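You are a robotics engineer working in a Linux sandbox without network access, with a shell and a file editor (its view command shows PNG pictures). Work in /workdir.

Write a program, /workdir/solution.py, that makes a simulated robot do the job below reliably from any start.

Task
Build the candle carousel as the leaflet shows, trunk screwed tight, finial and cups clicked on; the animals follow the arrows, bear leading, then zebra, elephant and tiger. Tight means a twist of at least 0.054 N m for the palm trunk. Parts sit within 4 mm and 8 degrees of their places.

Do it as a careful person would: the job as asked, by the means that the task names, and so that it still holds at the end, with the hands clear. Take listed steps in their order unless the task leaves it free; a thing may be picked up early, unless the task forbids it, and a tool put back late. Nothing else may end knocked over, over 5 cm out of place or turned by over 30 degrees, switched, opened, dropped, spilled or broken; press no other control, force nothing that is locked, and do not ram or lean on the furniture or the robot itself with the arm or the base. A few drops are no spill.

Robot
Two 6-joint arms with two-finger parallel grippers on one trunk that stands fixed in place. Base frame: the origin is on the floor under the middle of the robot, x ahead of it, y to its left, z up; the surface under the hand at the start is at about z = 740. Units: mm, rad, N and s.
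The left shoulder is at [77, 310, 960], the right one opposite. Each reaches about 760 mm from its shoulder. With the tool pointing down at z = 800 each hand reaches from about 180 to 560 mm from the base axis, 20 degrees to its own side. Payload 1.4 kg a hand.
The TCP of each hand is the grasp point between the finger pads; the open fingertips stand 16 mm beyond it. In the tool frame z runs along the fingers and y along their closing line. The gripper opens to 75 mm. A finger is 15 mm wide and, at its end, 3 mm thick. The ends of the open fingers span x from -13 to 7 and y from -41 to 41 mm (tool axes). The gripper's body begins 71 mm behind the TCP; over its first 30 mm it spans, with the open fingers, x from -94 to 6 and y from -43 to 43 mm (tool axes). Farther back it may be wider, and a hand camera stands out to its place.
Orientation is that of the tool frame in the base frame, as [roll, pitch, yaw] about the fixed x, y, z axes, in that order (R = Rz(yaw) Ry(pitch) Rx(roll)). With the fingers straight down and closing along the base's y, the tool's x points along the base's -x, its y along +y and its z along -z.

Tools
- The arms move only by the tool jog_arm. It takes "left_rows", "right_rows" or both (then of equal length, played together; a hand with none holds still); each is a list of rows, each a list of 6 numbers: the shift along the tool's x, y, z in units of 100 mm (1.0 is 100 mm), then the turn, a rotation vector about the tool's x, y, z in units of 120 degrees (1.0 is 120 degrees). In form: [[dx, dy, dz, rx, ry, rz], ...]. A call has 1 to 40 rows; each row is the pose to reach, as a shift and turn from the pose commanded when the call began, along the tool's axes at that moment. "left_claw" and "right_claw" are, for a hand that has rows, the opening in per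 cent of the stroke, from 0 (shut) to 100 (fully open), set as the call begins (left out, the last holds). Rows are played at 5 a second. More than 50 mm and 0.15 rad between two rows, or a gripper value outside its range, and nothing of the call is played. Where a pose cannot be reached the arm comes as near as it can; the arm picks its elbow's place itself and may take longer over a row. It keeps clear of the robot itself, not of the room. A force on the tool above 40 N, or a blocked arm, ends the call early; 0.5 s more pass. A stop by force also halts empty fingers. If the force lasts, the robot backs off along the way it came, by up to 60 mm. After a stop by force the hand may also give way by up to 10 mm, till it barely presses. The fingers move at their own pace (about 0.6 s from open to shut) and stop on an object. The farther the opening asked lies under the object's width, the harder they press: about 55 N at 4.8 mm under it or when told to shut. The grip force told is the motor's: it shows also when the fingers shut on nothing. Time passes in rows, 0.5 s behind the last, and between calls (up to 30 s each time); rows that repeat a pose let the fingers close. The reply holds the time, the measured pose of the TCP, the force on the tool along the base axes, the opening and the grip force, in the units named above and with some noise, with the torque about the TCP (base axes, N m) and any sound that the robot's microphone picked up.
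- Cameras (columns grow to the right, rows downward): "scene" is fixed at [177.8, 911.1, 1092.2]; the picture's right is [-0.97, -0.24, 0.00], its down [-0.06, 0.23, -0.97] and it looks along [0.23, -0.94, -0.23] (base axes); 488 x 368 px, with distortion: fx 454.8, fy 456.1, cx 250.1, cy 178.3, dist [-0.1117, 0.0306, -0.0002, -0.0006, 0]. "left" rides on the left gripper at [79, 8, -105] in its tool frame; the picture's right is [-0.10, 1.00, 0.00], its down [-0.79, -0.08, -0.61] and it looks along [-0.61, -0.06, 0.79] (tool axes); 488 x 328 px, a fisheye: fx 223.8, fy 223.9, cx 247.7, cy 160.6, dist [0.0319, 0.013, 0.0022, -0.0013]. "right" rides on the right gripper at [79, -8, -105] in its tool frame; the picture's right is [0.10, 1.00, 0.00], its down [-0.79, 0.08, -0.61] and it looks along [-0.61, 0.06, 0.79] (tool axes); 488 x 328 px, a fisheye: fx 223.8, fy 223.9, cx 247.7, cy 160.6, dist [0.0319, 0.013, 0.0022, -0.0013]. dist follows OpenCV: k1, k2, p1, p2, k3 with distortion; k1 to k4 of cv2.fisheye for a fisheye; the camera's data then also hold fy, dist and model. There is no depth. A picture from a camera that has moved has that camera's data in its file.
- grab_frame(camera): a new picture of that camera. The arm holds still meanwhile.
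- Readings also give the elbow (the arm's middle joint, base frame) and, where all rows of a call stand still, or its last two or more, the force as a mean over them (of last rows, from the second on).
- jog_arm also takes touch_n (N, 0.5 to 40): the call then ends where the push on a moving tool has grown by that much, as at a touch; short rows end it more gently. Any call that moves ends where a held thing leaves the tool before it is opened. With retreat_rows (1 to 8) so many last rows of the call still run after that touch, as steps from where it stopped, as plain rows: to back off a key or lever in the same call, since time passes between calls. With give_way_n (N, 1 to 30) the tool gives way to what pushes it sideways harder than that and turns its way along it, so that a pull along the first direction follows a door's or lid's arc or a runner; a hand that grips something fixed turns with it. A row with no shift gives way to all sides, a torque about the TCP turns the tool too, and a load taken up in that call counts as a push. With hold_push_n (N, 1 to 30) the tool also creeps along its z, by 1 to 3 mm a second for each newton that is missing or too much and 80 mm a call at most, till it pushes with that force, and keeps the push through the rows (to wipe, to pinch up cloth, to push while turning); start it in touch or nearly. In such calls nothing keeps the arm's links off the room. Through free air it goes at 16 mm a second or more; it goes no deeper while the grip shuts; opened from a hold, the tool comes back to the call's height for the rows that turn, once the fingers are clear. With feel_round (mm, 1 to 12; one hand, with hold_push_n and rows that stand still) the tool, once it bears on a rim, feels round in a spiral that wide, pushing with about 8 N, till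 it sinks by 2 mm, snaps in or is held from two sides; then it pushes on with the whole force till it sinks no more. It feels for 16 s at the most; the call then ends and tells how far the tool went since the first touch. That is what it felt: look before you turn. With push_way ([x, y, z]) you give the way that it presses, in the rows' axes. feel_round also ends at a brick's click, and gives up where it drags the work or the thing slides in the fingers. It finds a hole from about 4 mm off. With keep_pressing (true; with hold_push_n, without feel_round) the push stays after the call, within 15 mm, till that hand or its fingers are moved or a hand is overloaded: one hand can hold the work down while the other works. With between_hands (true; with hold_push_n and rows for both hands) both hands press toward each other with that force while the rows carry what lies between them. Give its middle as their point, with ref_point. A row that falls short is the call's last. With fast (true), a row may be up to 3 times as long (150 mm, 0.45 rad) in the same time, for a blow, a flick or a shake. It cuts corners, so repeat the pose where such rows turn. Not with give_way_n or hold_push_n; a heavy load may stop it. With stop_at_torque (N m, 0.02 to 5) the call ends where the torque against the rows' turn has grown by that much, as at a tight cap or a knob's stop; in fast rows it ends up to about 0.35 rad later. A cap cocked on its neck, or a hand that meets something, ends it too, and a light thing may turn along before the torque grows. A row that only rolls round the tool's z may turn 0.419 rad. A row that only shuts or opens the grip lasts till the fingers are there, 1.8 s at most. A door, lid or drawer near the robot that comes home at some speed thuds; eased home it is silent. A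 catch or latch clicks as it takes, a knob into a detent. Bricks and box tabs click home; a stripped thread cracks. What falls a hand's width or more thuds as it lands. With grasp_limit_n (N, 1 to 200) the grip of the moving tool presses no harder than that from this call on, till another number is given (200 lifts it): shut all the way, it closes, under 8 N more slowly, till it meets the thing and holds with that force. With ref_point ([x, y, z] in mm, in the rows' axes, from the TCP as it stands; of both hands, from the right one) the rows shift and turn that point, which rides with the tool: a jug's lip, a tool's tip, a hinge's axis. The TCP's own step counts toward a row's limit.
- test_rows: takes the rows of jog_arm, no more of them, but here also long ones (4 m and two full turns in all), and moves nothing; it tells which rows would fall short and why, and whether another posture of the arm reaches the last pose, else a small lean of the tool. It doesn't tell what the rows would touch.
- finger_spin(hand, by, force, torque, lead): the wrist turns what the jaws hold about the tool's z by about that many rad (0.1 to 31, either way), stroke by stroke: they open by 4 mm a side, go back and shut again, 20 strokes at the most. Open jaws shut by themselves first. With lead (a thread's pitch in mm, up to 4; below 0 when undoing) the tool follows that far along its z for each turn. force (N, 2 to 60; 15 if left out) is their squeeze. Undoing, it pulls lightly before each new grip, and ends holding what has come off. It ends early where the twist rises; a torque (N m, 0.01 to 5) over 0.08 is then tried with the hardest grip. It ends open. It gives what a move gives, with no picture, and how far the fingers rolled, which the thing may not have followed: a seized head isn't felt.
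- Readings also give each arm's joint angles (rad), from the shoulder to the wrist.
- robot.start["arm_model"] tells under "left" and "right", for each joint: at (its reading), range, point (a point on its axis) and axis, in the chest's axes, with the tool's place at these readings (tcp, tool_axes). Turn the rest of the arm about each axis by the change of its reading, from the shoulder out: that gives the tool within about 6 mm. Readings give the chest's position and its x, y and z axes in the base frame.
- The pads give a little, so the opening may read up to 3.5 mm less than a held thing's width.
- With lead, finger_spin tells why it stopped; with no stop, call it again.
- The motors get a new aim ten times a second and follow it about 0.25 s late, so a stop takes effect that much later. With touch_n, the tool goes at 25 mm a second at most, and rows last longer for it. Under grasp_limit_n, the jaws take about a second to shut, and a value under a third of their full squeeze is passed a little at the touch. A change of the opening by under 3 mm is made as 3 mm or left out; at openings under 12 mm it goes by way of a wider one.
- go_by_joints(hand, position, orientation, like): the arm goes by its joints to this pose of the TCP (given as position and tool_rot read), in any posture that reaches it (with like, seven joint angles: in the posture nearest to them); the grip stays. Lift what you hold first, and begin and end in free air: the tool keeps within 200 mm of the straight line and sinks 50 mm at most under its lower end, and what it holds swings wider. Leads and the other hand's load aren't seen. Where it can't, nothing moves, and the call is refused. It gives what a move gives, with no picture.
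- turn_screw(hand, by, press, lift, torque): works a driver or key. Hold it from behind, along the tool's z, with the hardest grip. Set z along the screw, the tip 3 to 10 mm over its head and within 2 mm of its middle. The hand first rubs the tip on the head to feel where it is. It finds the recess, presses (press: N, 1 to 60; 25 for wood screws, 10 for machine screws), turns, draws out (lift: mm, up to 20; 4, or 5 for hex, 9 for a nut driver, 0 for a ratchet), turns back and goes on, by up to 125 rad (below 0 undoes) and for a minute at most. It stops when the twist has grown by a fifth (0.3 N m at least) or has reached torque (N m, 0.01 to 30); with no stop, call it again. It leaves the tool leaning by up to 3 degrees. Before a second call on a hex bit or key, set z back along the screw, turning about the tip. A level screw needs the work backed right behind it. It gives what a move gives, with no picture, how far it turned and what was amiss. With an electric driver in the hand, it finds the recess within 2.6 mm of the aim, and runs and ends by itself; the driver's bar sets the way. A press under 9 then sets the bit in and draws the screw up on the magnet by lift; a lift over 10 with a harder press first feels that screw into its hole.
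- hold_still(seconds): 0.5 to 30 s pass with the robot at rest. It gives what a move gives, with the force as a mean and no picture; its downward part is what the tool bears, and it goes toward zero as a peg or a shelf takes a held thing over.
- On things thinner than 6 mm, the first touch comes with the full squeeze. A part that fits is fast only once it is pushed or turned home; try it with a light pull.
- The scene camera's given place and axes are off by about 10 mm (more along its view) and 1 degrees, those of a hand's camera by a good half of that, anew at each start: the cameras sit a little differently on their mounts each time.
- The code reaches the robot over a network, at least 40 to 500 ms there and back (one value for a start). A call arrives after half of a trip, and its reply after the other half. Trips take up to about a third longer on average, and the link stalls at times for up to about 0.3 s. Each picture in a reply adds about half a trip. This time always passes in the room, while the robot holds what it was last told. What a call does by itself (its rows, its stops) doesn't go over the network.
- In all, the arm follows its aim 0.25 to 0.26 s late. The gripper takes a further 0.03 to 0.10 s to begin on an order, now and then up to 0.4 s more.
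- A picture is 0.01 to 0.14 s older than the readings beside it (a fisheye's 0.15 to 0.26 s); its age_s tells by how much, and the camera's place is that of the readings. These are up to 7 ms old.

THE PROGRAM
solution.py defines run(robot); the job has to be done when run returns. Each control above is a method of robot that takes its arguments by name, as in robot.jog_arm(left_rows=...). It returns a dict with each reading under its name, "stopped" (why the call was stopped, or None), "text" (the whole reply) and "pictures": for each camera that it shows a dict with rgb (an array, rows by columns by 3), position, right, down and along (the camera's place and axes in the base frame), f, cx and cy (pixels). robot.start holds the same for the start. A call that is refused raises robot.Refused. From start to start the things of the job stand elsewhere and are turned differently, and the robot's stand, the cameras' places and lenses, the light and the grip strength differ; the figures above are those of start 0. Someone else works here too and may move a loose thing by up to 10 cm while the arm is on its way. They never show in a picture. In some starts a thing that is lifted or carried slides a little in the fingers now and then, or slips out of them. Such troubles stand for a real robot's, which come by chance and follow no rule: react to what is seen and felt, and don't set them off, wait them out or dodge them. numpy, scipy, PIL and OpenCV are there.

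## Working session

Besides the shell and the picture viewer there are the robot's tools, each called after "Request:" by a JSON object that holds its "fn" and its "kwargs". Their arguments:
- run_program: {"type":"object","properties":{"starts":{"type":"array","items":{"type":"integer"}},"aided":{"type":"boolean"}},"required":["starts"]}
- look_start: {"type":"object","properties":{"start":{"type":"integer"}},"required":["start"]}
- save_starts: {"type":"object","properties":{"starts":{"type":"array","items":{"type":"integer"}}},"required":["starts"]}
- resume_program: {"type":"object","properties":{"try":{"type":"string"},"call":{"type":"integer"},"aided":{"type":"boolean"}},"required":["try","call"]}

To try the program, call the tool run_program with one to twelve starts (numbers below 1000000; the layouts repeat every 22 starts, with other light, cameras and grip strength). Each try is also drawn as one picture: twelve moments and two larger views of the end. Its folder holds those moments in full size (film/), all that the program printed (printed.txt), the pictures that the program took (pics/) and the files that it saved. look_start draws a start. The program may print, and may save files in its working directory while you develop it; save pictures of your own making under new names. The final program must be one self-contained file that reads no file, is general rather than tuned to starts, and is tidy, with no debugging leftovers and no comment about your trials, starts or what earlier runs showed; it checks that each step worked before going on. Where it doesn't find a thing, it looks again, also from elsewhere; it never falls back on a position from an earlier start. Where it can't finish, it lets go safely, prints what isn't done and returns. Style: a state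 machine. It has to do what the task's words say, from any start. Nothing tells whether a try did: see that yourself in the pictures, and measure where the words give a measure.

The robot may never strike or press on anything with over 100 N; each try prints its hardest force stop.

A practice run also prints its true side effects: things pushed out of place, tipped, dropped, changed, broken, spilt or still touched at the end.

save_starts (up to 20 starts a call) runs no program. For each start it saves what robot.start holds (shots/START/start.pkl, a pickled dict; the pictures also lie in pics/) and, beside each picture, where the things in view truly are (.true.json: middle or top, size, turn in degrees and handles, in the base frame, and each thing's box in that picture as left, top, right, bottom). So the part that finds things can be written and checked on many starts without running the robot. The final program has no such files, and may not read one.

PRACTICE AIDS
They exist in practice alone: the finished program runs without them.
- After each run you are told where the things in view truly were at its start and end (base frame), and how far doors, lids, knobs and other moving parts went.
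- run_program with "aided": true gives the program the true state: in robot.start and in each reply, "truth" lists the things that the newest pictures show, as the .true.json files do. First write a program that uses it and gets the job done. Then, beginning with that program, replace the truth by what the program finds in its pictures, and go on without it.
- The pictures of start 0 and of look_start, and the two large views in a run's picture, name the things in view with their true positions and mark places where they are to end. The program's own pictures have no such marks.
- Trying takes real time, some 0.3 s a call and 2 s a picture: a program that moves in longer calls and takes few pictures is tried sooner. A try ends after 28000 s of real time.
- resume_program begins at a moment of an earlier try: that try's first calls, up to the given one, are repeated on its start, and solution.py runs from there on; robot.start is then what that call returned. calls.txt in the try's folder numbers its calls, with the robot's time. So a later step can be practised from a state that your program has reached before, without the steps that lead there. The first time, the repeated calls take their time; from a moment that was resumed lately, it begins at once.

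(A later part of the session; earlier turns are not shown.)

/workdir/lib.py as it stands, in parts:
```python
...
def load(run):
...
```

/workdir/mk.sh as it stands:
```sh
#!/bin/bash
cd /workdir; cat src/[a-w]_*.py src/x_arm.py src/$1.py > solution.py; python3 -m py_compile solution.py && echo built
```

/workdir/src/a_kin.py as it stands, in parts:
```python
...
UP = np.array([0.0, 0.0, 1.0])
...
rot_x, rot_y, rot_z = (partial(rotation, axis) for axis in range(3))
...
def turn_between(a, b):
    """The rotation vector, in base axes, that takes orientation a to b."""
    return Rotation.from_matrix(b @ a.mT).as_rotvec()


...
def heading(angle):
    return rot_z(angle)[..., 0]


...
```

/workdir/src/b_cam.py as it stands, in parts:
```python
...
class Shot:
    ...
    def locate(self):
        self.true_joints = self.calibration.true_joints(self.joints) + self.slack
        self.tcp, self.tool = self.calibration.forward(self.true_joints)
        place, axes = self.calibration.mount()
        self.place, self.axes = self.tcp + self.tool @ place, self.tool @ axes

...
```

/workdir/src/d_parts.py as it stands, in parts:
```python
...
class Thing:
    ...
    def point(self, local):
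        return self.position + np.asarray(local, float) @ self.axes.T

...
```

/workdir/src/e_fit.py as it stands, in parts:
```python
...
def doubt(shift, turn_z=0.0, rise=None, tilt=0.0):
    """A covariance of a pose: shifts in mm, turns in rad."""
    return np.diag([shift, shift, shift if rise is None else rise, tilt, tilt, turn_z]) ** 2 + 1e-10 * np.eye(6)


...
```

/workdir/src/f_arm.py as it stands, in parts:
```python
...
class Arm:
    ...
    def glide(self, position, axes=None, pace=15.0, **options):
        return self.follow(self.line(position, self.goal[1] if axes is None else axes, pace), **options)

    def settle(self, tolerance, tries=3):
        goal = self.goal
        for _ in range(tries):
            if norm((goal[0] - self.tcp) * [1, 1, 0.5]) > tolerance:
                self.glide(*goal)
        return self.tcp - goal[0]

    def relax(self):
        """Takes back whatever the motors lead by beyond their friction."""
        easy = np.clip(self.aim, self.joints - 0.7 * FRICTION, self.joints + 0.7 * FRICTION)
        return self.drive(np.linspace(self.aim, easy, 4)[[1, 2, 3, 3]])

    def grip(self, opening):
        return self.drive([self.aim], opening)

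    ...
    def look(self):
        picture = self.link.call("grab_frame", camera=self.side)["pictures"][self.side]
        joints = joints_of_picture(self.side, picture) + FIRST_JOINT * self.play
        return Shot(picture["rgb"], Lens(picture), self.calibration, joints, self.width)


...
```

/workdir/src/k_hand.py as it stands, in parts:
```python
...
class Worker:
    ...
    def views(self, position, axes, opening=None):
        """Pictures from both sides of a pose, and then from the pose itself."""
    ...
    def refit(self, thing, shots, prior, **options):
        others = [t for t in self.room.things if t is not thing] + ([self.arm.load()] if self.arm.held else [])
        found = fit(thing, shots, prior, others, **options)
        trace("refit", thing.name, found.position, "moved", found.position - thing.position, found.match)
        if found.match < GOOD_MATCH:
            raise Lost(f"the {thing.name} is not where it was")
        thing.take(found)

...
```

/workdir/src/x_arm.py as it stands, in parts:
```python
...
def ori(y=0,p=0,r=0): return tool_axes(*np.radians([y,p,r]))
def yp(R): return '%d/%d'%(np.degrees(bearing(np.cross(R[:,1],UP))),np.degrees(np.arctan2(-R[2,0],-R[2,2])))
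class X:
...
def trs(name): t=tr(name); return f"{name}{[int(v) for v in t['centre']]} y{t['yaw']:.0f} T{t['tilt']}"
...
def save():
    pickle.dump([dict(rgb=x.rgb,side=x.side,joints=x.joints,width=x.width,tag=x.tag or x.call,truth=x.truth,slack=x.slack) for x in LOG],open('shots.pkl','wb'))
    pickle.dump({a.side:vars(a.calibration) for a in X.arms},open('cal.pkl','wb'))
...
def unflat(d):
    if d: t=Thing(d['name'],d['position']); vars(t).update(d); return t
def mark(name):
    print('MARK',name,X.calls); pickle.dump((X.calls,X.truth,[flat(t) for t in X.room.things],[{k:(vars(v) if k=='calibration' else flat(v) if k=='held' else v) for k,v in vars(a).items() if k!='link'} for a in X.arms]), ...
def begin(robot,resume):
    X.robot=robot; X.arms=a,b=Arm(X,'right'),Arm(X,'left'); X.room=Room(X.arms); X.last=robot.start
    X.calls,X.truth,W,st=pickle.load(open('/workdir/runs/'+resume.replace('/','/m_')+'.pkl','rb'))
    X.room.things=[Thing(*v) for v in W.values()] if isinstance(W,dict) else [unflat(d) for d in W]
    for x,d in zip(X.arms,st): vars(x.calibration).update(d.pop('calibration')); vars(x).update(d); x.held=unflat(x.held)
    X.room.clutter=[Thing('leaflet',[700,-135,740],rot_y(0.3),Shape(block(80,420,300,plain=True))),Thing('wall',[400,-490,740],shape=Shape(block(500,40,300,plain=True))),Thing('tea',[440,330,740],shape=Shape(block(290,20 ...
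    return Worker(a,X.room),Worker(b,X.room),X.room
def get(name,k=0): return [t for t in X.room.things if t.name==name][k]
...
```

Request:
{"fn": "resume_program", "kwargs": {"try": "runs/042_start32", "call": 656, "aided": true}}

```text
start 32: the program ran to its end; ended at 961 s after 11 calls; force stops 0; side effects: carousel cup1 is still touched; picture: runs/043_start32/film.png
truly, at the start (base frame, mm): carousel base middle [433.0, -115.0, 770.0], turned -90.0 degrees; brass collar middle [355.0, -245.0, 748.0], turned 118.0 degrees; carousel turntable middle [556.0, -384.0, 761.0], turned 95.0 degrees; wooden tiger middle [368.0, 178.0, 758.0], turned 9.0 degrees; wooden elephant middle [629.0, 182.0, 760.0], turned 52.0 degrees; wooden zebra middle [260.0, -157.0, 763.0], turned 68.0 degrees; wooden bear middle [292.0, -47.0, 758.0], turned -60.0 degrees; palm crown middle [284.0, -294.0, 751.0], turned 97.0 degrees; carousel fan middle [407.0, -352.0, 754.0], turned 95.0 degrees; thin red candle middle [318.0, 106.0, 779.0], turned 84.0 degrees; thin red candle middle [368.0, 101.0, 779.0], turned 84.0 degrees; thin red candle middle [417.0, 96.0, 779.0], turned 84.0 degrees; thin red candle middle [467.0, 91.0, 779.0], turned 84.0 degrees; palm trunk middle [517.0, 36.0, 813.0], turned 84.0 degrees; brass finial middle [492.0, 175.0, 750.0], turned 9.0 degrees; candle cup middle [603.0, 104.0, 755.0], turned -146.0 degrees
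truly, at the end (base frame, mm): carousel base middle [419.0, -127.0, 770.0], turned -76.0 degrees; brass collar middle [419.0, -127.0, 766.0], turned 58.0 degrees; carousel turntable middle [419.0, -127.0, 795.0], turned 154.0 degrees; wooden tiger middle [368.0, 178.0, 758.0], turned 9.0 degrees; wooden elephant middle [629.0, 182.0, 760.0], turned 52.0 degrees; wooden zebra middle [260.0, -157.0, 763.0], turned 68.0 degrees; wooden bear middle [452.0, -140.0, 796.0], turned 64.0 degrees; palm crown middle [419.0, -126.0, 889.0], turned 104.0 degrees; carousel fan middle [418.0, -127.0, 914.0], turned 150.0 degrees; thin red candle middle [318.0, 106.0, 779.0], turned 84.0 degrees; thin red candle middle [368.0, 101.0, 779.0], turned 84.0 degrees; thin red candle middle [417.0, 96.0, 779.0], turned 84.0 degrees; thin red candle middle [472.0, 93.0, 779.0], turned 85.0 degrees; palm trunk middle [419.0, -127.0, 873.0], turned 170.0 degrees; brass finial middle [419.0, -127.0, 942.0], turned 130.0 degrees; candle cup middle [603.0, 104.0, 755.0], turned -146.0 degrees
[368.9 -51.3 785.6] -50/54 [-3.5  3.4  5.3] 15.6
base[430, -112, 770] y-90 T0
True -1.4396333694458008
[4.8 5.6 0.7] [1.5 0.5 1.3] [ 1.4  2.8 -0.6] base[427, -117, 770] y-86 T0 turntable[427, -117, 795] y144 T0 fan[426, -116, 914] y140 T0
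True 7.811790466308594
[ 0.6  5.  -0. ] [1.  1.6 0.8] [-0.6  4.2  1.1] base[423, -123, 770] y-80 T0 turntable[422, -123, 795] y151 T0 fan[422, -123, 914] y147 T0
True 13.920697163506333
[-0.  10.2  0.7] [2.  0.9 1.8] [-2.4  7.1  4.4] base[419, -127, 770] y-76 T0 turntable[419, -127, 795] y154 T0 fan[418, -127, 914] y150 T0
base[419, -127, 770] y-76 T0
MARK turned 667
```

```bash
cd /workdir && cat > src/x_e29.py <<'E'
def run(robot):
    try:
        ws=begin(robot,'043_start32/turned'); room=ws[2]; R,L=ws[:2]; B=get('base'); a=L.arm
        a.grip(0); print(a.tcp,yp(a.tool),a.force,a.width); p=a.tcp.copy(); R0=a.tool.copy()
        for k in range(1,5):
            a.glide(p+k*25*heading(np.radians(240+4*k)),rot_z(0.15*k)@R0,pace=6,learn=False); a.look()
            print(a.tcp-p,a.tcp-a.goal[0],np.degrees(turn_between(a.goal[1],a.tool)),a.force,trs('base'),trs('turntable'),trs('fan'))
        a.relax(); a.grip(26); a.glide(a.tcp-50*a.tool[:,2]); a.look()
        print(trs('base')); mark('turned')
    finally: save()
E
./mk.sh x_e29
```

```text
built
```

Request:
{"fn": "resume_program", "kwargs": {"try": "runs/043_start32", "call": 667, "aided": true}}

```text
start 32: the program crashed; ended at 965 s after 4 calls; force stops 0; side effects: carousel cup1 is still touched; carousel fan is still touched; picture: runs/044_start32/film.png
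truly, at the start (base frame, mm): carousel base middle [433.0, -115.0, 770.0], turned -90.0 degrees; brass collar middle [355.0, -245.0, 748.0], turned 118.0 degrees; carousel turntable middle [556.0, -384.0, 761.0], turned 95.0 degrees; wooden tiger middle [368.0, 178.0, 758.0], turned 9.0 degrees; wooden elephant middle [629.0, 182.0, 760.0], turned 52.0 degrees; wooden zebra middle [260.0, -157.0, 763.0], turned 68.0 degrees; wooden bear middle [292.0, -47.0, 758.0], turned -60.0 degrees; palm crown middle [284.0, -294.0, 751.0], turned 97.0 degrees; carousel fan middle [407.0, -352.0, 754.0], turned 95.0 degrees; thin red candle middle [318.0, 106.0, 779.0], turned 84.0 degrees; thin red candle middle [368.0, 101.0, 779.0], turned 84.0 degrees; thin red candle middle [417.0, 96.0, 779.0], turned 84.0 degrees; thin red candle middle [467.0, 91.0, 779.0], turned 84.0 degrees; palm trunk middle [517.0, 36.0, 813.0], turned 84.0 degrees; brass finial middle [492.0, 175.0, 750.0], turned 9.0 degrees; candle cup middle [603.0, 104.0, 755.0], turned -146.0 degrees
truly, at the end (base frame, mm): carousel base middle [410.0, -133.0, 770.0], turned -68.0 degrees; brass collar middle [410.0, -133.0, 766.0], turned 66.0 degrees; carousel turntable middle [409.0, -133.0, 795.0], turned 162.0 degrees; wooden tiger middle [368.0, 178.0, 758.0], turned 9.0 degrees; wooden elephant middle [629.0, 182.0, 760.0], turned 52.0 degrees; wooden zebra middle [260.0, -157.0, 763.0], turned 68.0 degrees; wooden bear middle [444.0, -141.0, 796.0], turned 72.0 degrees; palm crown middle [409.0, -132.0, 889.0], turned 112.0 degrees; carousel fan middle [409.0, -132.0, 914.0], turned 158.0 degrees; thin red candle middle [318.0, 106.0, 779.0], turned 84.0 degrees; thin red candle middle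 [368.0, 101.0, 779.0], turned 84.0 degrees; thin red candle middle [417.0, 96.0, 779.0], turned 84.0 degrees; thin red candle middle [472.0, 93.0, 779.0], turned 85.0 degrees; palm trunk middle [409.0, -133.0, 873.0], turned 178.0 degrees; brass finial middle [409.0, -133.0, 942.0], turned 138.0 degrees; candle cup middle [603.0, 104.0, 755.0], turned -146.0 degrees
[343.7 -88.4 785.8] 0/49 [-0.3  1.5  3.6] 17.0
[-11.5 -14.1   0.6] [-0.6  8.4  0.6] [1.2 0.9 2.2] [-1.9  7.5  3.2] base[411, -132, 770] y-69 T0 turntable[411, -132, 795] y161 T0 fan[410, -132, 914] y157 T0
   [671 jog_arm] None ["left hand out of reach, approached as far as the arm can: row 2 (row 2: the arm would meet the robot's body; short by 5.0 mm and 0.017 rad)"] None
Traceback (most recent call last):
  File "solution.py", line 1647, in run
    a.glide(p+k*25*heading(np.radians(240+4*k)),rot_z(0.15*k)@R0,pace=6,learn=False); a.look()
    ~~~~~~~^^^^^^^^^^^^^^^^^^^^^^^^^^^^^^^^^^^^^^^^^^^^^^^^^^^^^^^^^^^^^^^^^^^^^^^^^
  File "solution.py", line 1135, in glide
    return self.follow(self.line(position, self.goal[1] if axes is None else axes, pace), **options)
           ~~~~~~~~~~~^^^^^^^^^^^^^^^^^^^^^^^^^^^^^^^^^^^^^^^^^^^^^^^^^^^^^^^^^^^^^^^^^^^^^^^^^^^^^^
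  File "solution.py", line 1128, in follow
    reply = self.drive(aims + aims[-1:], **options)
  File "solution.py", line 1109, in drive
    raise Trouble(f"the {self.side} arm stopped: {reply['stopped'] or 'out of reach'}")
<run_path>.Trouble: the left arm stopped: out of reach
```

```bash
cd /workdir && cat > src/x_e32.py <<'E'
def run(robot):
    try:
        R,L,room=begin(robot,'041_start61/toured'); a=R.arm
        K,V=pickle.load(open('/workdir/runs/041_start61/found.pkl','rb')); room.things=[unflat(d) for d in K]; room.clutter=[]
        for x,v in zip(X.arms,V): x.calibration.values=v; x.locate()
        B=get('base'); T=ori(22-25,30); p=B.point([0,0,42])-T@[0,0,3]
        sh=R.views(p+40*UP,T,30); R.refit(B,sh,doubt(2,.03,.4)); p=B.point([0,0,42])-T@[0,0,3]
        a.glide(p+20*UP); a.glide(p); a.settle(0.8); a.grip(0); print(a.width,a.force,trs('base'))
        c=B.point([0,0,42]); p=a.tcp.copy(); T=a.tool.copy()
        for k in range(1,4):
            a.glide(p+k*np.array([-15,-16,0]),T,pace=6,learn=False); a.look(); print(a.tcp-a.goal[0],a.force,trs('base'))
        p=a.tcp.copy()
        for k in range(1,4):
            a.glide(p,rot_z(k*0.3)@T,pace=6,learn=False); a.look(); print(a.tcp-a.goal[0],np.degrees(turn_between(a.goal[1],a.tool)),a.force,trs('base'))
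        a.relax(); a.grip(30); a.glide(a.tcp+60*UP); a.look()
    finally: save()
E
./mk.sh x_e32
```

```text
built
```

Request:
{"fn": "resume_program", "kwargs": {"try": "runs/041_start61", "call": 62, "aided": true}}

```text
start 61: the program ran to its end; ended at 117 s after 27 calls; force stops 0; side effects: none; picture: runs/045_start61/film.png
truly, at the start (base frame, mm): carousel base middle [584.0, -91.0, 770.0], turned -86.0 degrees; brass collar middle [682.0, -417.0, 748.0], turned 32.0 degrees; carousel turntable middle [638.0, -328.0, 761.0], turned -95.0 degrees; wooden tiger middle [330.0, 6.0, 758.0], turned -21.0 degrees; wooden elephant middle [353.0, 57.0, 760.0], turned 84.0 degrees; wooden zebra middle [418.0, -46.0, 763.0], turned -87.0 degrees; wooden bear middle [427.0, -182.0, 758.0], turned 130.0 degrees; palm crown middle [381.0, -262.0, 751.0], turned 105.0 degrees; carousel fan middle [473.0, -371.0, 754.0], turned 100.0 degrees; thin red candle middle [443.0, 110.0, 779.0], turned 90.0 degrees; thin red candle middle [493.0, 110.0, 779.0], turned 90.0 degrees; thin red candle middle [543.0, 110.0, 779.0], turned 90.0 degrees; thin red candle middle [593.0, 110.0, 779.0], turned 90.0 degrees; palm trunk middle [648.0, 60.0, 813.0], turned 90.0 degrees; brass finial middle [683.0, 148.0, 750.0], turned 140.0 degrees; candle cup middle [619.0, 194.0, 755.0], turned 33.0 degrees
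truly, at the end (base frame, mm): carousel base middle [537.0, -117.0, 770.0], turned -59.0 degrees; brass collar middle [682.0, -417.0, 748.0], turned 32.0 degrees; carousel turntable middle [638.0, -328.0, 761.0], turned -95.0 degrees; wooden tiger middle [330.0, 6.0, 758.0], turned -21.0 degrees; wooden elephant middle [353.0, 57.0, 760.0], turned 84.0 degrees; wooden zebra middle [418.0, -46.0, 763.0], turned -87.0 degrees; wooden bear middle [427.0, -182.0, 758.0], turned 130.0 degrees; palm crown middle [381.0, -262.0, 751.0], turned 105.0 degrees; carousel fan middle [473.0, -371.0, 754.0], turned 100.0 degrees; thin red candle middle [443.0, 110.0, 779.0], turned 90.0 degrees; thin red candle middle [493.0, 110.0, 779.0], turned 90.0 degrees; thin red candle middle [543.0, 110.0, 779.0], turned 90.0 degrees; thin red candle middle [593.0, 110.0, 779.0], turned 90.0 degrees; palm trunk middle [648.0, 60.0, 813.0], turned 90.0 degrees; brass finial middle [683.0, 148.0, 750.0], turned 140.0 degrees; candle cup middle [619.0, 194.0, 755.0], turned 33.0 degrees
  69 refit base [581.7 -91.  739.9] moved [-0.6  0.5 -0.1] 0.64
5.4 [0.  0.6 0.3] base[584, -91, 770] y-86 T0
[ 3.  10.9  0. ] [1.2 3.1 0.4] base[572, -95, 770] y-80 T0
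[-0.1 20.   0.1] [-0.6  4.   0.6] base[553, -100, 770] y-69 T0
[ 0.1 19.5  0.5] [ 1.3  4.8 -1.2] base[539, -117, 771] y-60 T1
[-2.1  1.9 -0.7] [0.  0.6 0.3] [-0.4  0.8 -1. ] base[537, -117, 770] y-59 T0
[-2.2  0.8 -1.3] [ 0.1  0.3 -0.1] [ 0.2  1.  -1.3] base[537, -117, 770] y-59 T0
[-1.8  0.7 -1.5] [ 0.2  0.2 -0.2] [-0.9  1.9  0.5] base[537, -117, 770] y-59 T0
```

```bash
cd /workdir; ls; wc -l src/*.py; cat mk.sh
```

```text
__pycache__
an1.py
an2.py
an3.py
ba.py
base_x.py
cal0.py
colours.pkl
f1.py
f2.py
f3.py
fitm.py
g1.py
g10.py
g11.py
g12.py
g13.py
g14.py
g15.py
g16.py
g2.py
g3.py
g4.py
g5.py
g6.py
g7.py
g8.py
g9.py
geo.py
h1.py
h10.py
h11.py
h12.py
h1a.txt
h1b.txt
h2.py
h3.py
h4.py
h5.py
h6.py
h7.py
h8.py
h9.py
k1.pkl
k1.py
k2.py
kin.py
lib.py
m1.py
m2.py
m3.py
m4.py
m5.py
m6.py
m7.py
m8.py
m9.py
mk.sh
pics
plot.py
prof.py
runs
shots
solution.py
src
src_old1
start0
tab.py
up.py
v
viz.py
   134 src/a_kin.py
   131 src/b_cam.py
   137 src/c_cal.py
   204 src/d_parts.py
   155 src/e_fit.py
    64 src/e_paint.py
   214 src/e_see.py
   139 src/f_arm.py
   148 src/g_room.py
   113 src/h_plan.py
   147 src/k_hand.py
    55 src/x_arm.py
    79 src/x_col.py
    13 src/x_e10.py
    17 src/x_e11.py
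    15 src/x_e12.py
    11 src/x_e13.py
    11 src/x_e14.py
    15 src/x_e15.py
    13 src/x_e16.py
    14 src/x_e17.py
    15 src/x_e18.py
     8 src/x_e19.py
    25 src/x_e20.py
    12 src/x_e21.py
    10 src/x_e22.py
    17 src/x_e23.py
    15 src/x_e24.py
    18 src/x_e25.py
    18 src/x_e26.py
    16 src/x_e27.py
    17 src/x_e28.py
    10 src/x_e29.py
    26 src/x_e3.py
    20 src/x_e30.py
    13 src/x_e31.py
    16 src/x_e32.py
    22 src/x_e4.py
     7 src/x_e5.py
    37 src/x_e6.py
     8 src/x_e7.py
    10 src/x_e8.py
    12 src/x_e9.py
  2181 total
#!/bin/bash
cd /workdir; cat src/[a-w]_*.py src/x_arm.py src/$1.py > solution.py; python3 -m py_compile solution.py && echo built
```

```bash
cd /workdir; cat src/a_kin.py src/b_cam.py src/c_cal.py
```

```text
from functools import cache, partial

import cv2
import numpy as np
from scipy import linalg, ndimage, optimize, sparse
from scipy.spatial.transform import Rotation

cv2.setNumThreads(1)

# ---------------------------------------------------------------- geometry

UP = np.array([0.0, 0.0, 1.0])
DOWN = np.diag([-1.0, 1.0, -1.0])
TABLE = 740.0


def rotation(axis, angle):
    """Rotations about a base axis, one for each angle."""
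    i, j = (axis + 1) % 3, (axis + 2) % 3
    m = np.zeros(np.shape(angle) + (3, 3))
    m[..., axis, axis], m[..., i, i], m[..., j, j] = 1, np.cos(angle), np.cos(angle)
    m[..., j, i], m[..., i, j] = np.sin(angle), -np.sin(angle)
    return m


rot_x, rot_y, rot_z = (partial(rotation, axis) for axis in range(3))


def turn(vector):
    return Rotation.from_rotvec(vector).as_matrix()


def turn_between(a, b):
    """The rotation vector, in base axes, that takes orientation a to b."""
    return Rotation.from_matrix(b @ a.mT).as_rotvec()


def wrap(angle, period=2 * np.pi):
    return (angle + period / 2) % period - period / 2


def norm(v):
    return np.sqrt(np.einsum("...i,...i", v, v))


def unit(v):
    return v / np.maximum(norm(v), 1e-9)[..., None]


def heading(angle):
    return rot_z(angle)[..., 0]


def bearing(v):
    return np.arctan2(v[..., 1], v[..., 0])


def skew(v):
    o = np.zeros(len(v))
    return np.stack([o, -v[:, 2], v[:, 1], v[:, 2], o, -v[:, 0], -v[:, 1], v[:, 0], o], 1).reshape(-1, 3, 3)


def tool_axes(yaw, pitch, roll=0.0):
    """Fingers down, swung forward by pitch and facing yaw (rad)."""
    return rot_z(yaw) @ rot_y(-pitch) @ rot_x(roll) @ DOWN


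# -------------------------------------------------------------- kinematics

SIDES = ("right", "left")
SHOULDER = {"right": np.array([60.0, -300.0, 960.0]), "left": np.array([60.0, 300.0, 960.0])}
UPPER_ARM, FOREARM, FOREARM_BEND, WRIST_LINK = 264.0, np.hypot(245, 60), np.arctan2(245, 60), 74.0
WRIST_TO_TCP = np.array([44.0, 0.0, 166.3])
JOINT_LOW = np.array([-2.5, -1.535, -1.535, -3.106, -1.535, -2.059])
JOINT_HIGH = np.array([2.5, 2.059, 1.483, -0.035, 1.535, 2.059])


def chain(side, q):
    """Joint origins, joint axes, TCP and tool axes for six joint angles, or for rows of them."""
    q = np.moveaxis(q, -1, 0)
    swing = rot_z(q[0])
    link = swing @ rot_y(q[1] + q[2] + q[3])
    shoulder = SHOULDER[side] + 20 * swing[..., 0]
    elbow = shoulder + UPPER_ARM * (swing @ rot_y(q[1]))[..., 2]
    hinge = elbow + FOREARM * (swing @ rot_y(q[1] + q[2] + FOREARM_BEND))[..., 2]
    wrist = hinge - WRIST_LINK * link[..., 2]
    axes = link @ rot_x(q[4]) @ rot_z(q[5]) @ DOWN
    return (np.stack([shoulder - 20 * swing[..., 0], shoulder, elbow, hinge, wrist, wrist], -2),
            np.stack([swing[..., 2], *[swing[..., 1]] * 3, link[..., 0], -axes[..., 2]], -2),
            wrist + axes @ WRIST_TO_TCP, axes)


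def forward(side, q):
    return chain(side, q)[2:]


def jacobian(side, q, point=None):
    """Shift of a point that rides with the tool, and its turn, for each joint."""
    origins, joint_axes, tcp, _ = chain(side, q)
    levers = (tcp if point is None else point)[..., None, :] - origins
    return np.concatenate([np.cross(joint_axes, levers), joint_axes], -1).mT


def inverse(side, position, axes):
    """Joint angles for poses, with the reach (mm) left over."""
    wrist = position - axes @ WRIST_TO_TCP - SHOULDER[side]
    q0 = np.arctan2(wrist[..., 1], wrist[..., 0])
    c, s = np.cos(q0)[..., None], np.sin(q0)[..., None]
    m = axes @ DOWN
    ahead, across = c * m[..., 0, :] + s * m[..., 1, :], c * m[..., 1, :] - s * m[..., 0, :]
    lean = np.arctan2(ahead[..., 2], m[..., 2, 2])
    x = np.hypot(wrist[..., 0], wrist[..., 1]) - 20 + WRIST_LINK * np.sin(lean)
    z = wrist[..., 2] + WRIST_LINK * np.cos(lean)
    span = np.hypot(x, z)
    bend = np.arccos(np.clip((span ** 2 - UPPER_ARM ** 2 - FOREARM ** 2) / (2 * UPPER_ARM * FOREARM), -1, 1))
    q1 = np.arctan2(x, z) - np.arctan2(FOREARM * np.sin(bend), UPPER_ARM + FOREARM * np.cos(bend))
    q2 = bend - FOREARM_BEND
    q = np.stack([q0, q1, q2, lean - q1 - q2, np.arcsin(np.clip(-across[..., 2], -1, 1)),
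                  np.arctan2(across[..., 0], across[..., 1])], -1)
    return q, UPPER_ARM + FOREARM - span


def travel_left(q):
    """How far (rad) the joint that is nearest to a stop still has to go."""
    return np.minimum(q - JOINT_LOW, JOINT_HIGH - q).min(-1)


def holding_torques(side, q):
    """Rough torques (N m) with which the joints bear the arm's weight."""
    origins, joint_axes, _, axes = chain(side, q)
    masses = ((1.5, origins[..., 1:3, :].mean(-2), 2), (1.0, origins[..., 2:4, :].mean(-2), 3),
              (0.8, origins[..., 4, :], 4), (0.7, origins[..., 4, :] + 70 * axes[..., 2], 6))
    return sum(9.81e-3 * mass * np.cross(joint_axes, centre[..., None, :] - origins)[..., 2] * (np.arange(6) < joints)
               for mass, centre, joints in masses)

# ----------------------------------------------------------------- cameras

MOUNT = {"right": (np.array([79.25, -7.8, -104.8]), turn([-0.5336, -0.4841, 1.4153])),
         "left": (np.array([79.25, 7.8, -104.8]), turn([-0.4966, -0.5476, 1.6016]))}
SAG = np.array([0.0, 0.65, 0.3, 6.0, 20.0, 0.0]) * 1e-3   # rad per N m of holding torque
PLAY = 2.0e-3                                            # backlash of the first joint, rad


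class Lens:
    """The fisheye model of a hand camera."""

    def __init__(self, picture):
        self.focal = np.array([picture["f"], picture["fy"]])
        self.centre = np.array([picture["cx"], picture["cy"]])
        self.terms = np.r_[np.asarray(picture["dist"])[::-1], 1.0]
        self.size = np.array(picture["rgb"].shape[1::-1])
        self.angles = np.linspace(0, 1.5, 1500)
        self.radii = self.angles * np.polyval(self.terms, self.angles ** 2)

    def pixels(self, points):
        r = np.maximum(np.hypot(points[..., 0], points[..., 1]), 1e-9)
        angle = np.minimum(np.arctan2(r, points[..., 2]), 1.5)
        scale = angle * np.polyval(self.terms, angle * angle) / r
        return self.centre + self.focal * points[..., :2] * scale[..., None]

    def rays(self, pixels):
        flat = (pixels - self.centre) / self.focal
        r = np.maximum(norm(flat), 1e-9)
        angle = np.interp(r, self.radii, self.angles)
        return np.concatenate([flat * (np.sin(angle) / r)[..., None], np.cos(angle)[..., None]], -1)


class Calibration:
    """How one arm's joints, camera and shoulder truly sit, against what is read.

    Its values: six joint offsets, the camera's shift and twist on its mount, the TCP's
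    error in the middle of the arm's range, and the tilt of the whole arm about that point.
    """

    SPREAD = np.r_[0.012, 0.008, 0.008, 0.045, 0.04, 0.025, [5.0] * 3, [0.008] * 3, [3.0] * 3, 0.005, 0.007]
    USUAL = np.r_[np.zeros(16), -0.006]

    def __init__(self, side):
        self.side = side
        self.values = self.USUAL.copy()
        self.middle = SHOULDER[side] + [260, 0, 0]
        self.lever = jacobian(side, inverse(side, self.middle, DOWN)[0])[:3]

    def stand(self):
        return self.values[12:15] - self.lever @ self.values[:6]

    def tilt(self):
        return turn(np.r_[self.values[15:], 0.0])

    def true_joints(self, q):
        return q + self.values[:6] - SAG * holding_torques(self.side, q)

    def motor_joints(self, q):
        return q - self.values[:6] + SAG * holding_torques(self.side, q)

    def forward(self, true_joints):
        position, axes = forward(self.side, true_joints)
        return self.middle + (position + self.stand() - self.middle) @ self.tilt().T, self.tilt() @ axes

    def inverse(self, position, axes):
        return inverse(self.side, (position - self.middle) @ self.tilt() + self.middle - self.stand(), self.tilt().T @ axes)

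    def mount(self):
        place, axes = MOUNT[self.side]
        return place + self.values[6:9], turn(self.values[9:12]) @ axes


class Shot:
    """A hand camera's picture and where the hand was when it was taken."""

    def __init__(self, rgb, lens, calibration, joints, width):
        self.rgb, self.lens, self.calibration, self.joints, self.width = rgb, lens, calibration, joints, width
        self.side = calibration.side
        self.slack, self.paints = np.zeros(6), None
        self.covered = hand_mask(self, 3)
        self.locate()

    def locate(self):
        self.true_joints = self.calibration.true_joints(self.joints) + self.slack
        self.tcp, self.tool = self.calibration.forward(self.true_joints)
        place, axes = self.calibration.mount()
        self.place, self.axes = self.tcp + self.tool @ place, self.tool @ axes

    def pixels(self, points):
        return self.lens.pixels((points - self.place) @ self.axes)

    def rays(self, pixels):
        return self.lens.rays(pixels) @ self.axes.T

    def on_level(self, pixels, z):
        rays = self.rays(pixels)
        return self.place + rays * ((z - self.place[2]) / np.minimum(rays[..., 2], -1e-3))[..., None]


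def joints_of_picture(side, picture):
    """The motor angles that go with a picture's camera place."""
    place, axes = MOUNT[side]
    tool = Rotation.from_matrix(np.array([picture["right"], picture["down"], picture["along"]]).T @ axes.T).as_matrix()
    return inverse(side, np.asarray(picture["position"]) - tool @ place, tool)[0]


# A finger in slices: z along the tool, its back's x, its thickness.  Its front lies at x = FINGER_FRONT.
FINGER = np.array([[15.0, -4, 2.5], [5, -13, 3.8], [-15, -30, 7], [-28, -43, 12.5], [-42, -61, 18], [-55, -88, 23], [-72, -94, 23]])
FINGER_FRONT = 7.0


def disc(radius):
    return cv2.getStructuringElement(cv2.MORPH_ELLIPSE, (2 * radius + 1,) * 2)


def hand_mask(shot, margin):
    """The pixels that the picture's own hand, or the rim of the lens, covers."""
    place, axes = shot.calibration.mount()
    blocks = [[(x, y, z) for x in np.linspace(-94, 7, 4) for y in np.linspace(-45, 45, 7) for z in (-67, -100, -140)]]
    for side in (-1, 1):
        for pair in zip(FINGER, FINGER[1:]):
            blocks.append([(x, side * (shot.width / 2 + y), z) for z, back, thick in pair
                           for x, y in ((FINGER_FRONT, 0), (FINGER_FRONT, thick), (back, 0), (back, 3))])
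    mask = np.zeros(shot.rgb.shape[:2], np.uint8)
    for block in blocks:
        outline = cv2.convexHull(shot.lens.pixels((np.array(block) - place) @ axes).astype(np.float32))
        cv2.fillConvexPoly(mask, np.round(outline * 16).astype(np.int32), 1, shift=4)
    rows, columns = np.ogrid[:mask.shape[0], :mask.shape[1]]
    mask |= np.hypot(columns - shot.lens.centre[0], rows - shot.lens.centre[1]) > 1.1 * shot.lens.focal[0]
    return cv2.dilate(mask, disc(margin)) > 0

# -------------------------------------------------------- self-calibration

JOINT_SLACK = np.array([0.8, 0.5, 0.5, 0.5, 0.6, 0.5]) * 1e-3


def features(shot):
    """Rays and descriptors of the corners that a picture shows beside the hand."""
    sift = cv2.SIFT_create(contrastThreshold=0.015, enable_precise_upscale=True)
    points, codes = sift.detectAndCompute(cv2.cvtColor(shot.rgb, cv2.COLOR_RGB2GRAY),
                                          (~hand_mask(shot, 6)).astype(np.uint8))
    small = [i for i, point in enumerate(points) if point.size < 10]
    if len(small) < 2:
        return np.tile(UP, (2, 1)), np.zeros((2, 128), np.float32)
    codes = codes[small]
    return shot.lens.rays(np.array([points[i].pt for i in small])), np.sqrt(codes / codes.sum(1, keepdims=True))


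def match_features(codes):
    """Pairs of feature numbers that look alike, counted through all pictures."""
    first = np.cumsum([0] + [len(c) for c in codes])
    pairs = []
    for i in range(len(codes)):
        for j in range(i):
            alike = codes[i] @ codes[j].T
            rows, best = np.arange(len(alike)), alike.argmax(1)
            mutual = alike.argmax(0)[best] == rows
            score = alike[rows, best]
            alike[rows, best] = 0
            good = mutual & (1 - score < 0.55 * (1 - alike.max(1)))
            pairs.append(np.stack([first[i] + rows[good], first[j] + best[good]], 1))
    return np.vstack(pairs)


def link_tracks(shots, shot_of, rays, pairs, tolerance):
    """Joins the pairs whose rays meet into points seen thrice or more."""
    origins = np.array([s.place for s in shots])[shot_of]
    ways = np.einsum("nij,nj->ni", np.array([s.axes for s in shots])[shot_of], rays)
    a, b = pairs.T
    normal, base = np.cross(ways[a], ways[b]), origins[b] - origins[a]
    square = np.maximum((normal ** 2).sum(1), 1e-9)
    along_a = (np.cross(base, ways[b]) * normal).sum(1) / square
    along_b = (np.cross(base, ways[a]) * normal).sum(1) / square
    end_a, end_b = origins[a] + ways[a] * along_a[:, None], origins[b] + ways[b] * along_b[:, None]
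    meet = ((np.minimum(along_a, along_b) > 60) & (np.maximum(along_a, along_b) < 1000)
            & (norm(end_a - end_b) < tolerance * (along_a + along_b) / 2) & (end_a[:, 2] > TABLE - 20 - 800 * tolerance))
    graph = sparse.coo_matrix((np.ones(meet.sum()), (a[meet], b[meet])), shape=(len(rays),) * 2)
    label = sparse.csgraph.connected_components(graph, directed=False)[1]
    key = label * len(shots) + shot_of
    keep = np.bincount(key)[key] == 1
    keep &= np.bincount(label[keep], minlength=label.max() + 1)[label] >= 3
    point_of = np.unique(label[keep], return_inverse=True)[1]
    across = np.eye(3) - ways[keep, :, None] * ways[keep, None]
    matrices = sum_by(point_of, across) + 1e-6 * np.eye(3)
    targets = sum_by(point_of, np.einsum("nij,nj->ni", across, origins[keep]))
    return keep, point_of, np.linalg.solve(matrices, targets[..., None])[..., 0]


def sum_by(index, values, count=None):
    total = np.zeros((count or index.max() + 1,) + values.shape[1:])
    np.add.at(total, index, values)
    return total


def adjust_bundle(shots, calibrations, shot_of, point_of, rays, points, scale):
    """One Gauss-Newton step on the calibrations, the pictures' joints and the points."""
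    count, focal = len(shots), shots[0].lens.focal[0]
    to_point = points[point_of] - np.array([s.place for s in shots])[shot_of]
    way = unit(to_point)
    seen = np.einsum("nij,nj->ni", np.array([s.axes for s in shots])[shot_of], rays)
    error = (way - seen) * focal
    weight = (1 / (1 + (norm(error) / scale) ** 2) / max(0.7 * scale, 0.5))[:, None, None]
    by_point = weight * (np.eye(3) - way[:, :, None] * way[:, None]) * (focal / norm(to_point))[:, None, None]
    by_camera = np.concatenate([-by_point, weight * skew(seen) * focal], 2)
    weighted = error[..., None] * weight
    point_inverse = np.linalg.inv(sum_by(point_of, by_point.mT @ by_point) + 1e-6 * np.eye(3))
    point_slope = sum_by(point_of, by_point.mT @ weighted)[..., 0]
    coupling = np.zeros((count, 6, len(points), 3))
    coupling[shot_of, :, point_of, :] = by_camera.mT @ by_point
    eased = np.einsum("apj,pjk->apk", coupling.reshape(6 * count, -1, 3), point_inverse).reshape(6 * count, -1)
    coupling = coupling.reshape(6 * count, -1)
    normal = linalg.block_diag(*sum_by(shot_of, by_camera.mT @ by_camera, count)) - eased @ coupling.T
    slope = sum_by(shot_of, by_camera.mT @ weighted, count).ravel() - eased @ point_slope.ravel()

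    size = len(Calibration.USUAL)
    link = np.zeros((6 * count, 2 * size + 6 * count))
    for i, shot in enumerate(shots):
        calibration = shot.calibration
        tcp, tool = forward(shot.side, shot.true_joints)
        by_joint = jacobian(shot.side, shot.true_joints, tcp + tool @ calibration.mount()[0])
        by_tilt = np.vstack([np.cross(np.eye(2, 3), shot.place - calibration.middle).T, np.eye(3, 2)])
        by_value = np.hstack([by_joint, np.kron(np.eye(2), shot.tool), np.eye(6, 3), by_tilt])
        by_value[:3, :6] -= calibration.lever
        first = size * SIDES.index(shot.side)
        link[6 * i:6 * i + 6, first:first + size] = by_value
        link[6 * i:6 * i + 6, 2 * size + 6 * i:2 * size + 6 * i + 6] = by_joint
    state = np.concatenate([c.values for c in calibrations] + [s.slack for s in shots])
    usual = np.r_[np.tile(Calibration.USUAL, 2), np.zeros(6 * count)]
    prior = np.r_[np.tile(Calibration.SPREAD, 2), np.tile(JOINT_SLACK, count)] ** -2
    step = -np.linalg.solve(link.T @ normal @ link + np.diag(prior), link.T @ slope + prior * (state - usual))
    state += step
    for calibration, values in zip(calibrations, state[:2 * size].reshape(2, size)):
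        calibration.values = values
    for shot, slack in zip(shots, state[2 * size:].reshape(count, 6)):
        shot.slack = slack
        shot.locate()
    pull = point_slope + (coupling.T @ (link @ step)).reshape(-1, 3)
    return points - np.einsum("pjk,pk->pj", point_inverse, pull), norm(error)


def calibrate(shots, calibrations):
    """Fits both arms' calibrations to the pictures; gives each picture's count of agreeing corners."""
    rays, codes = zip(*(features(s) for s in shots))
    shot_of = np.repeat(np.arange(len(shots)), [len(r) for r in rays])
    rays, pairs = np.vstack(rays), match_features(codes)
    for tolerance, scales in ((0.12, (30, 20, 12, 8, 5, 3, 2)), (0.012, (2, 1.5, 1, 1, 1))):
        keep, point_of, points = link_tracks(shots, shot_of, rays, pairs, tolerance)
        for scale in scales:
            points, error = adjust_bundle(shots, calibrations, shot_of[keep], point_of, rays[keep], points, scale)
    return np.bincount(shot_of[keep][error < 1], minlength=len(shots))


def level(shots, calibrations, feet):
    """Tilts and lifts both arms' frames so that points known to lie on the table do; gives that plane."""
    design = np.c_[np.ones(len(feet)), feet[:, :2] - [450, -100]]
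    weights = np.ones(len(feet))
    for _ in range(6):
        weighted = design.T * weights / 0.5 ** 2
        plane = np.linalg.solve(weighted @ design + np.diag(np.array([6.0, 0.01, 0.01]) ** -2), weighted @ (feet[:, 2] - TABLE))
        weights = 1 / (1 + (feet[:, 2] - TABLE - design @ plane) ** 2)
    tilt, pivot = np.array([-plane[2], plane[1], 0.0]), np.array([450, -100, TABLE + plane[0]])
    for calibration in calibrations:
        calibration.values[12:15] += np.cross(tilt, calibration.middle - pivot) - plane[0] * UP
        calibration.values[15:] += tilt[:2]
    for shot in shots:
        shot.locate()
    return plane
```

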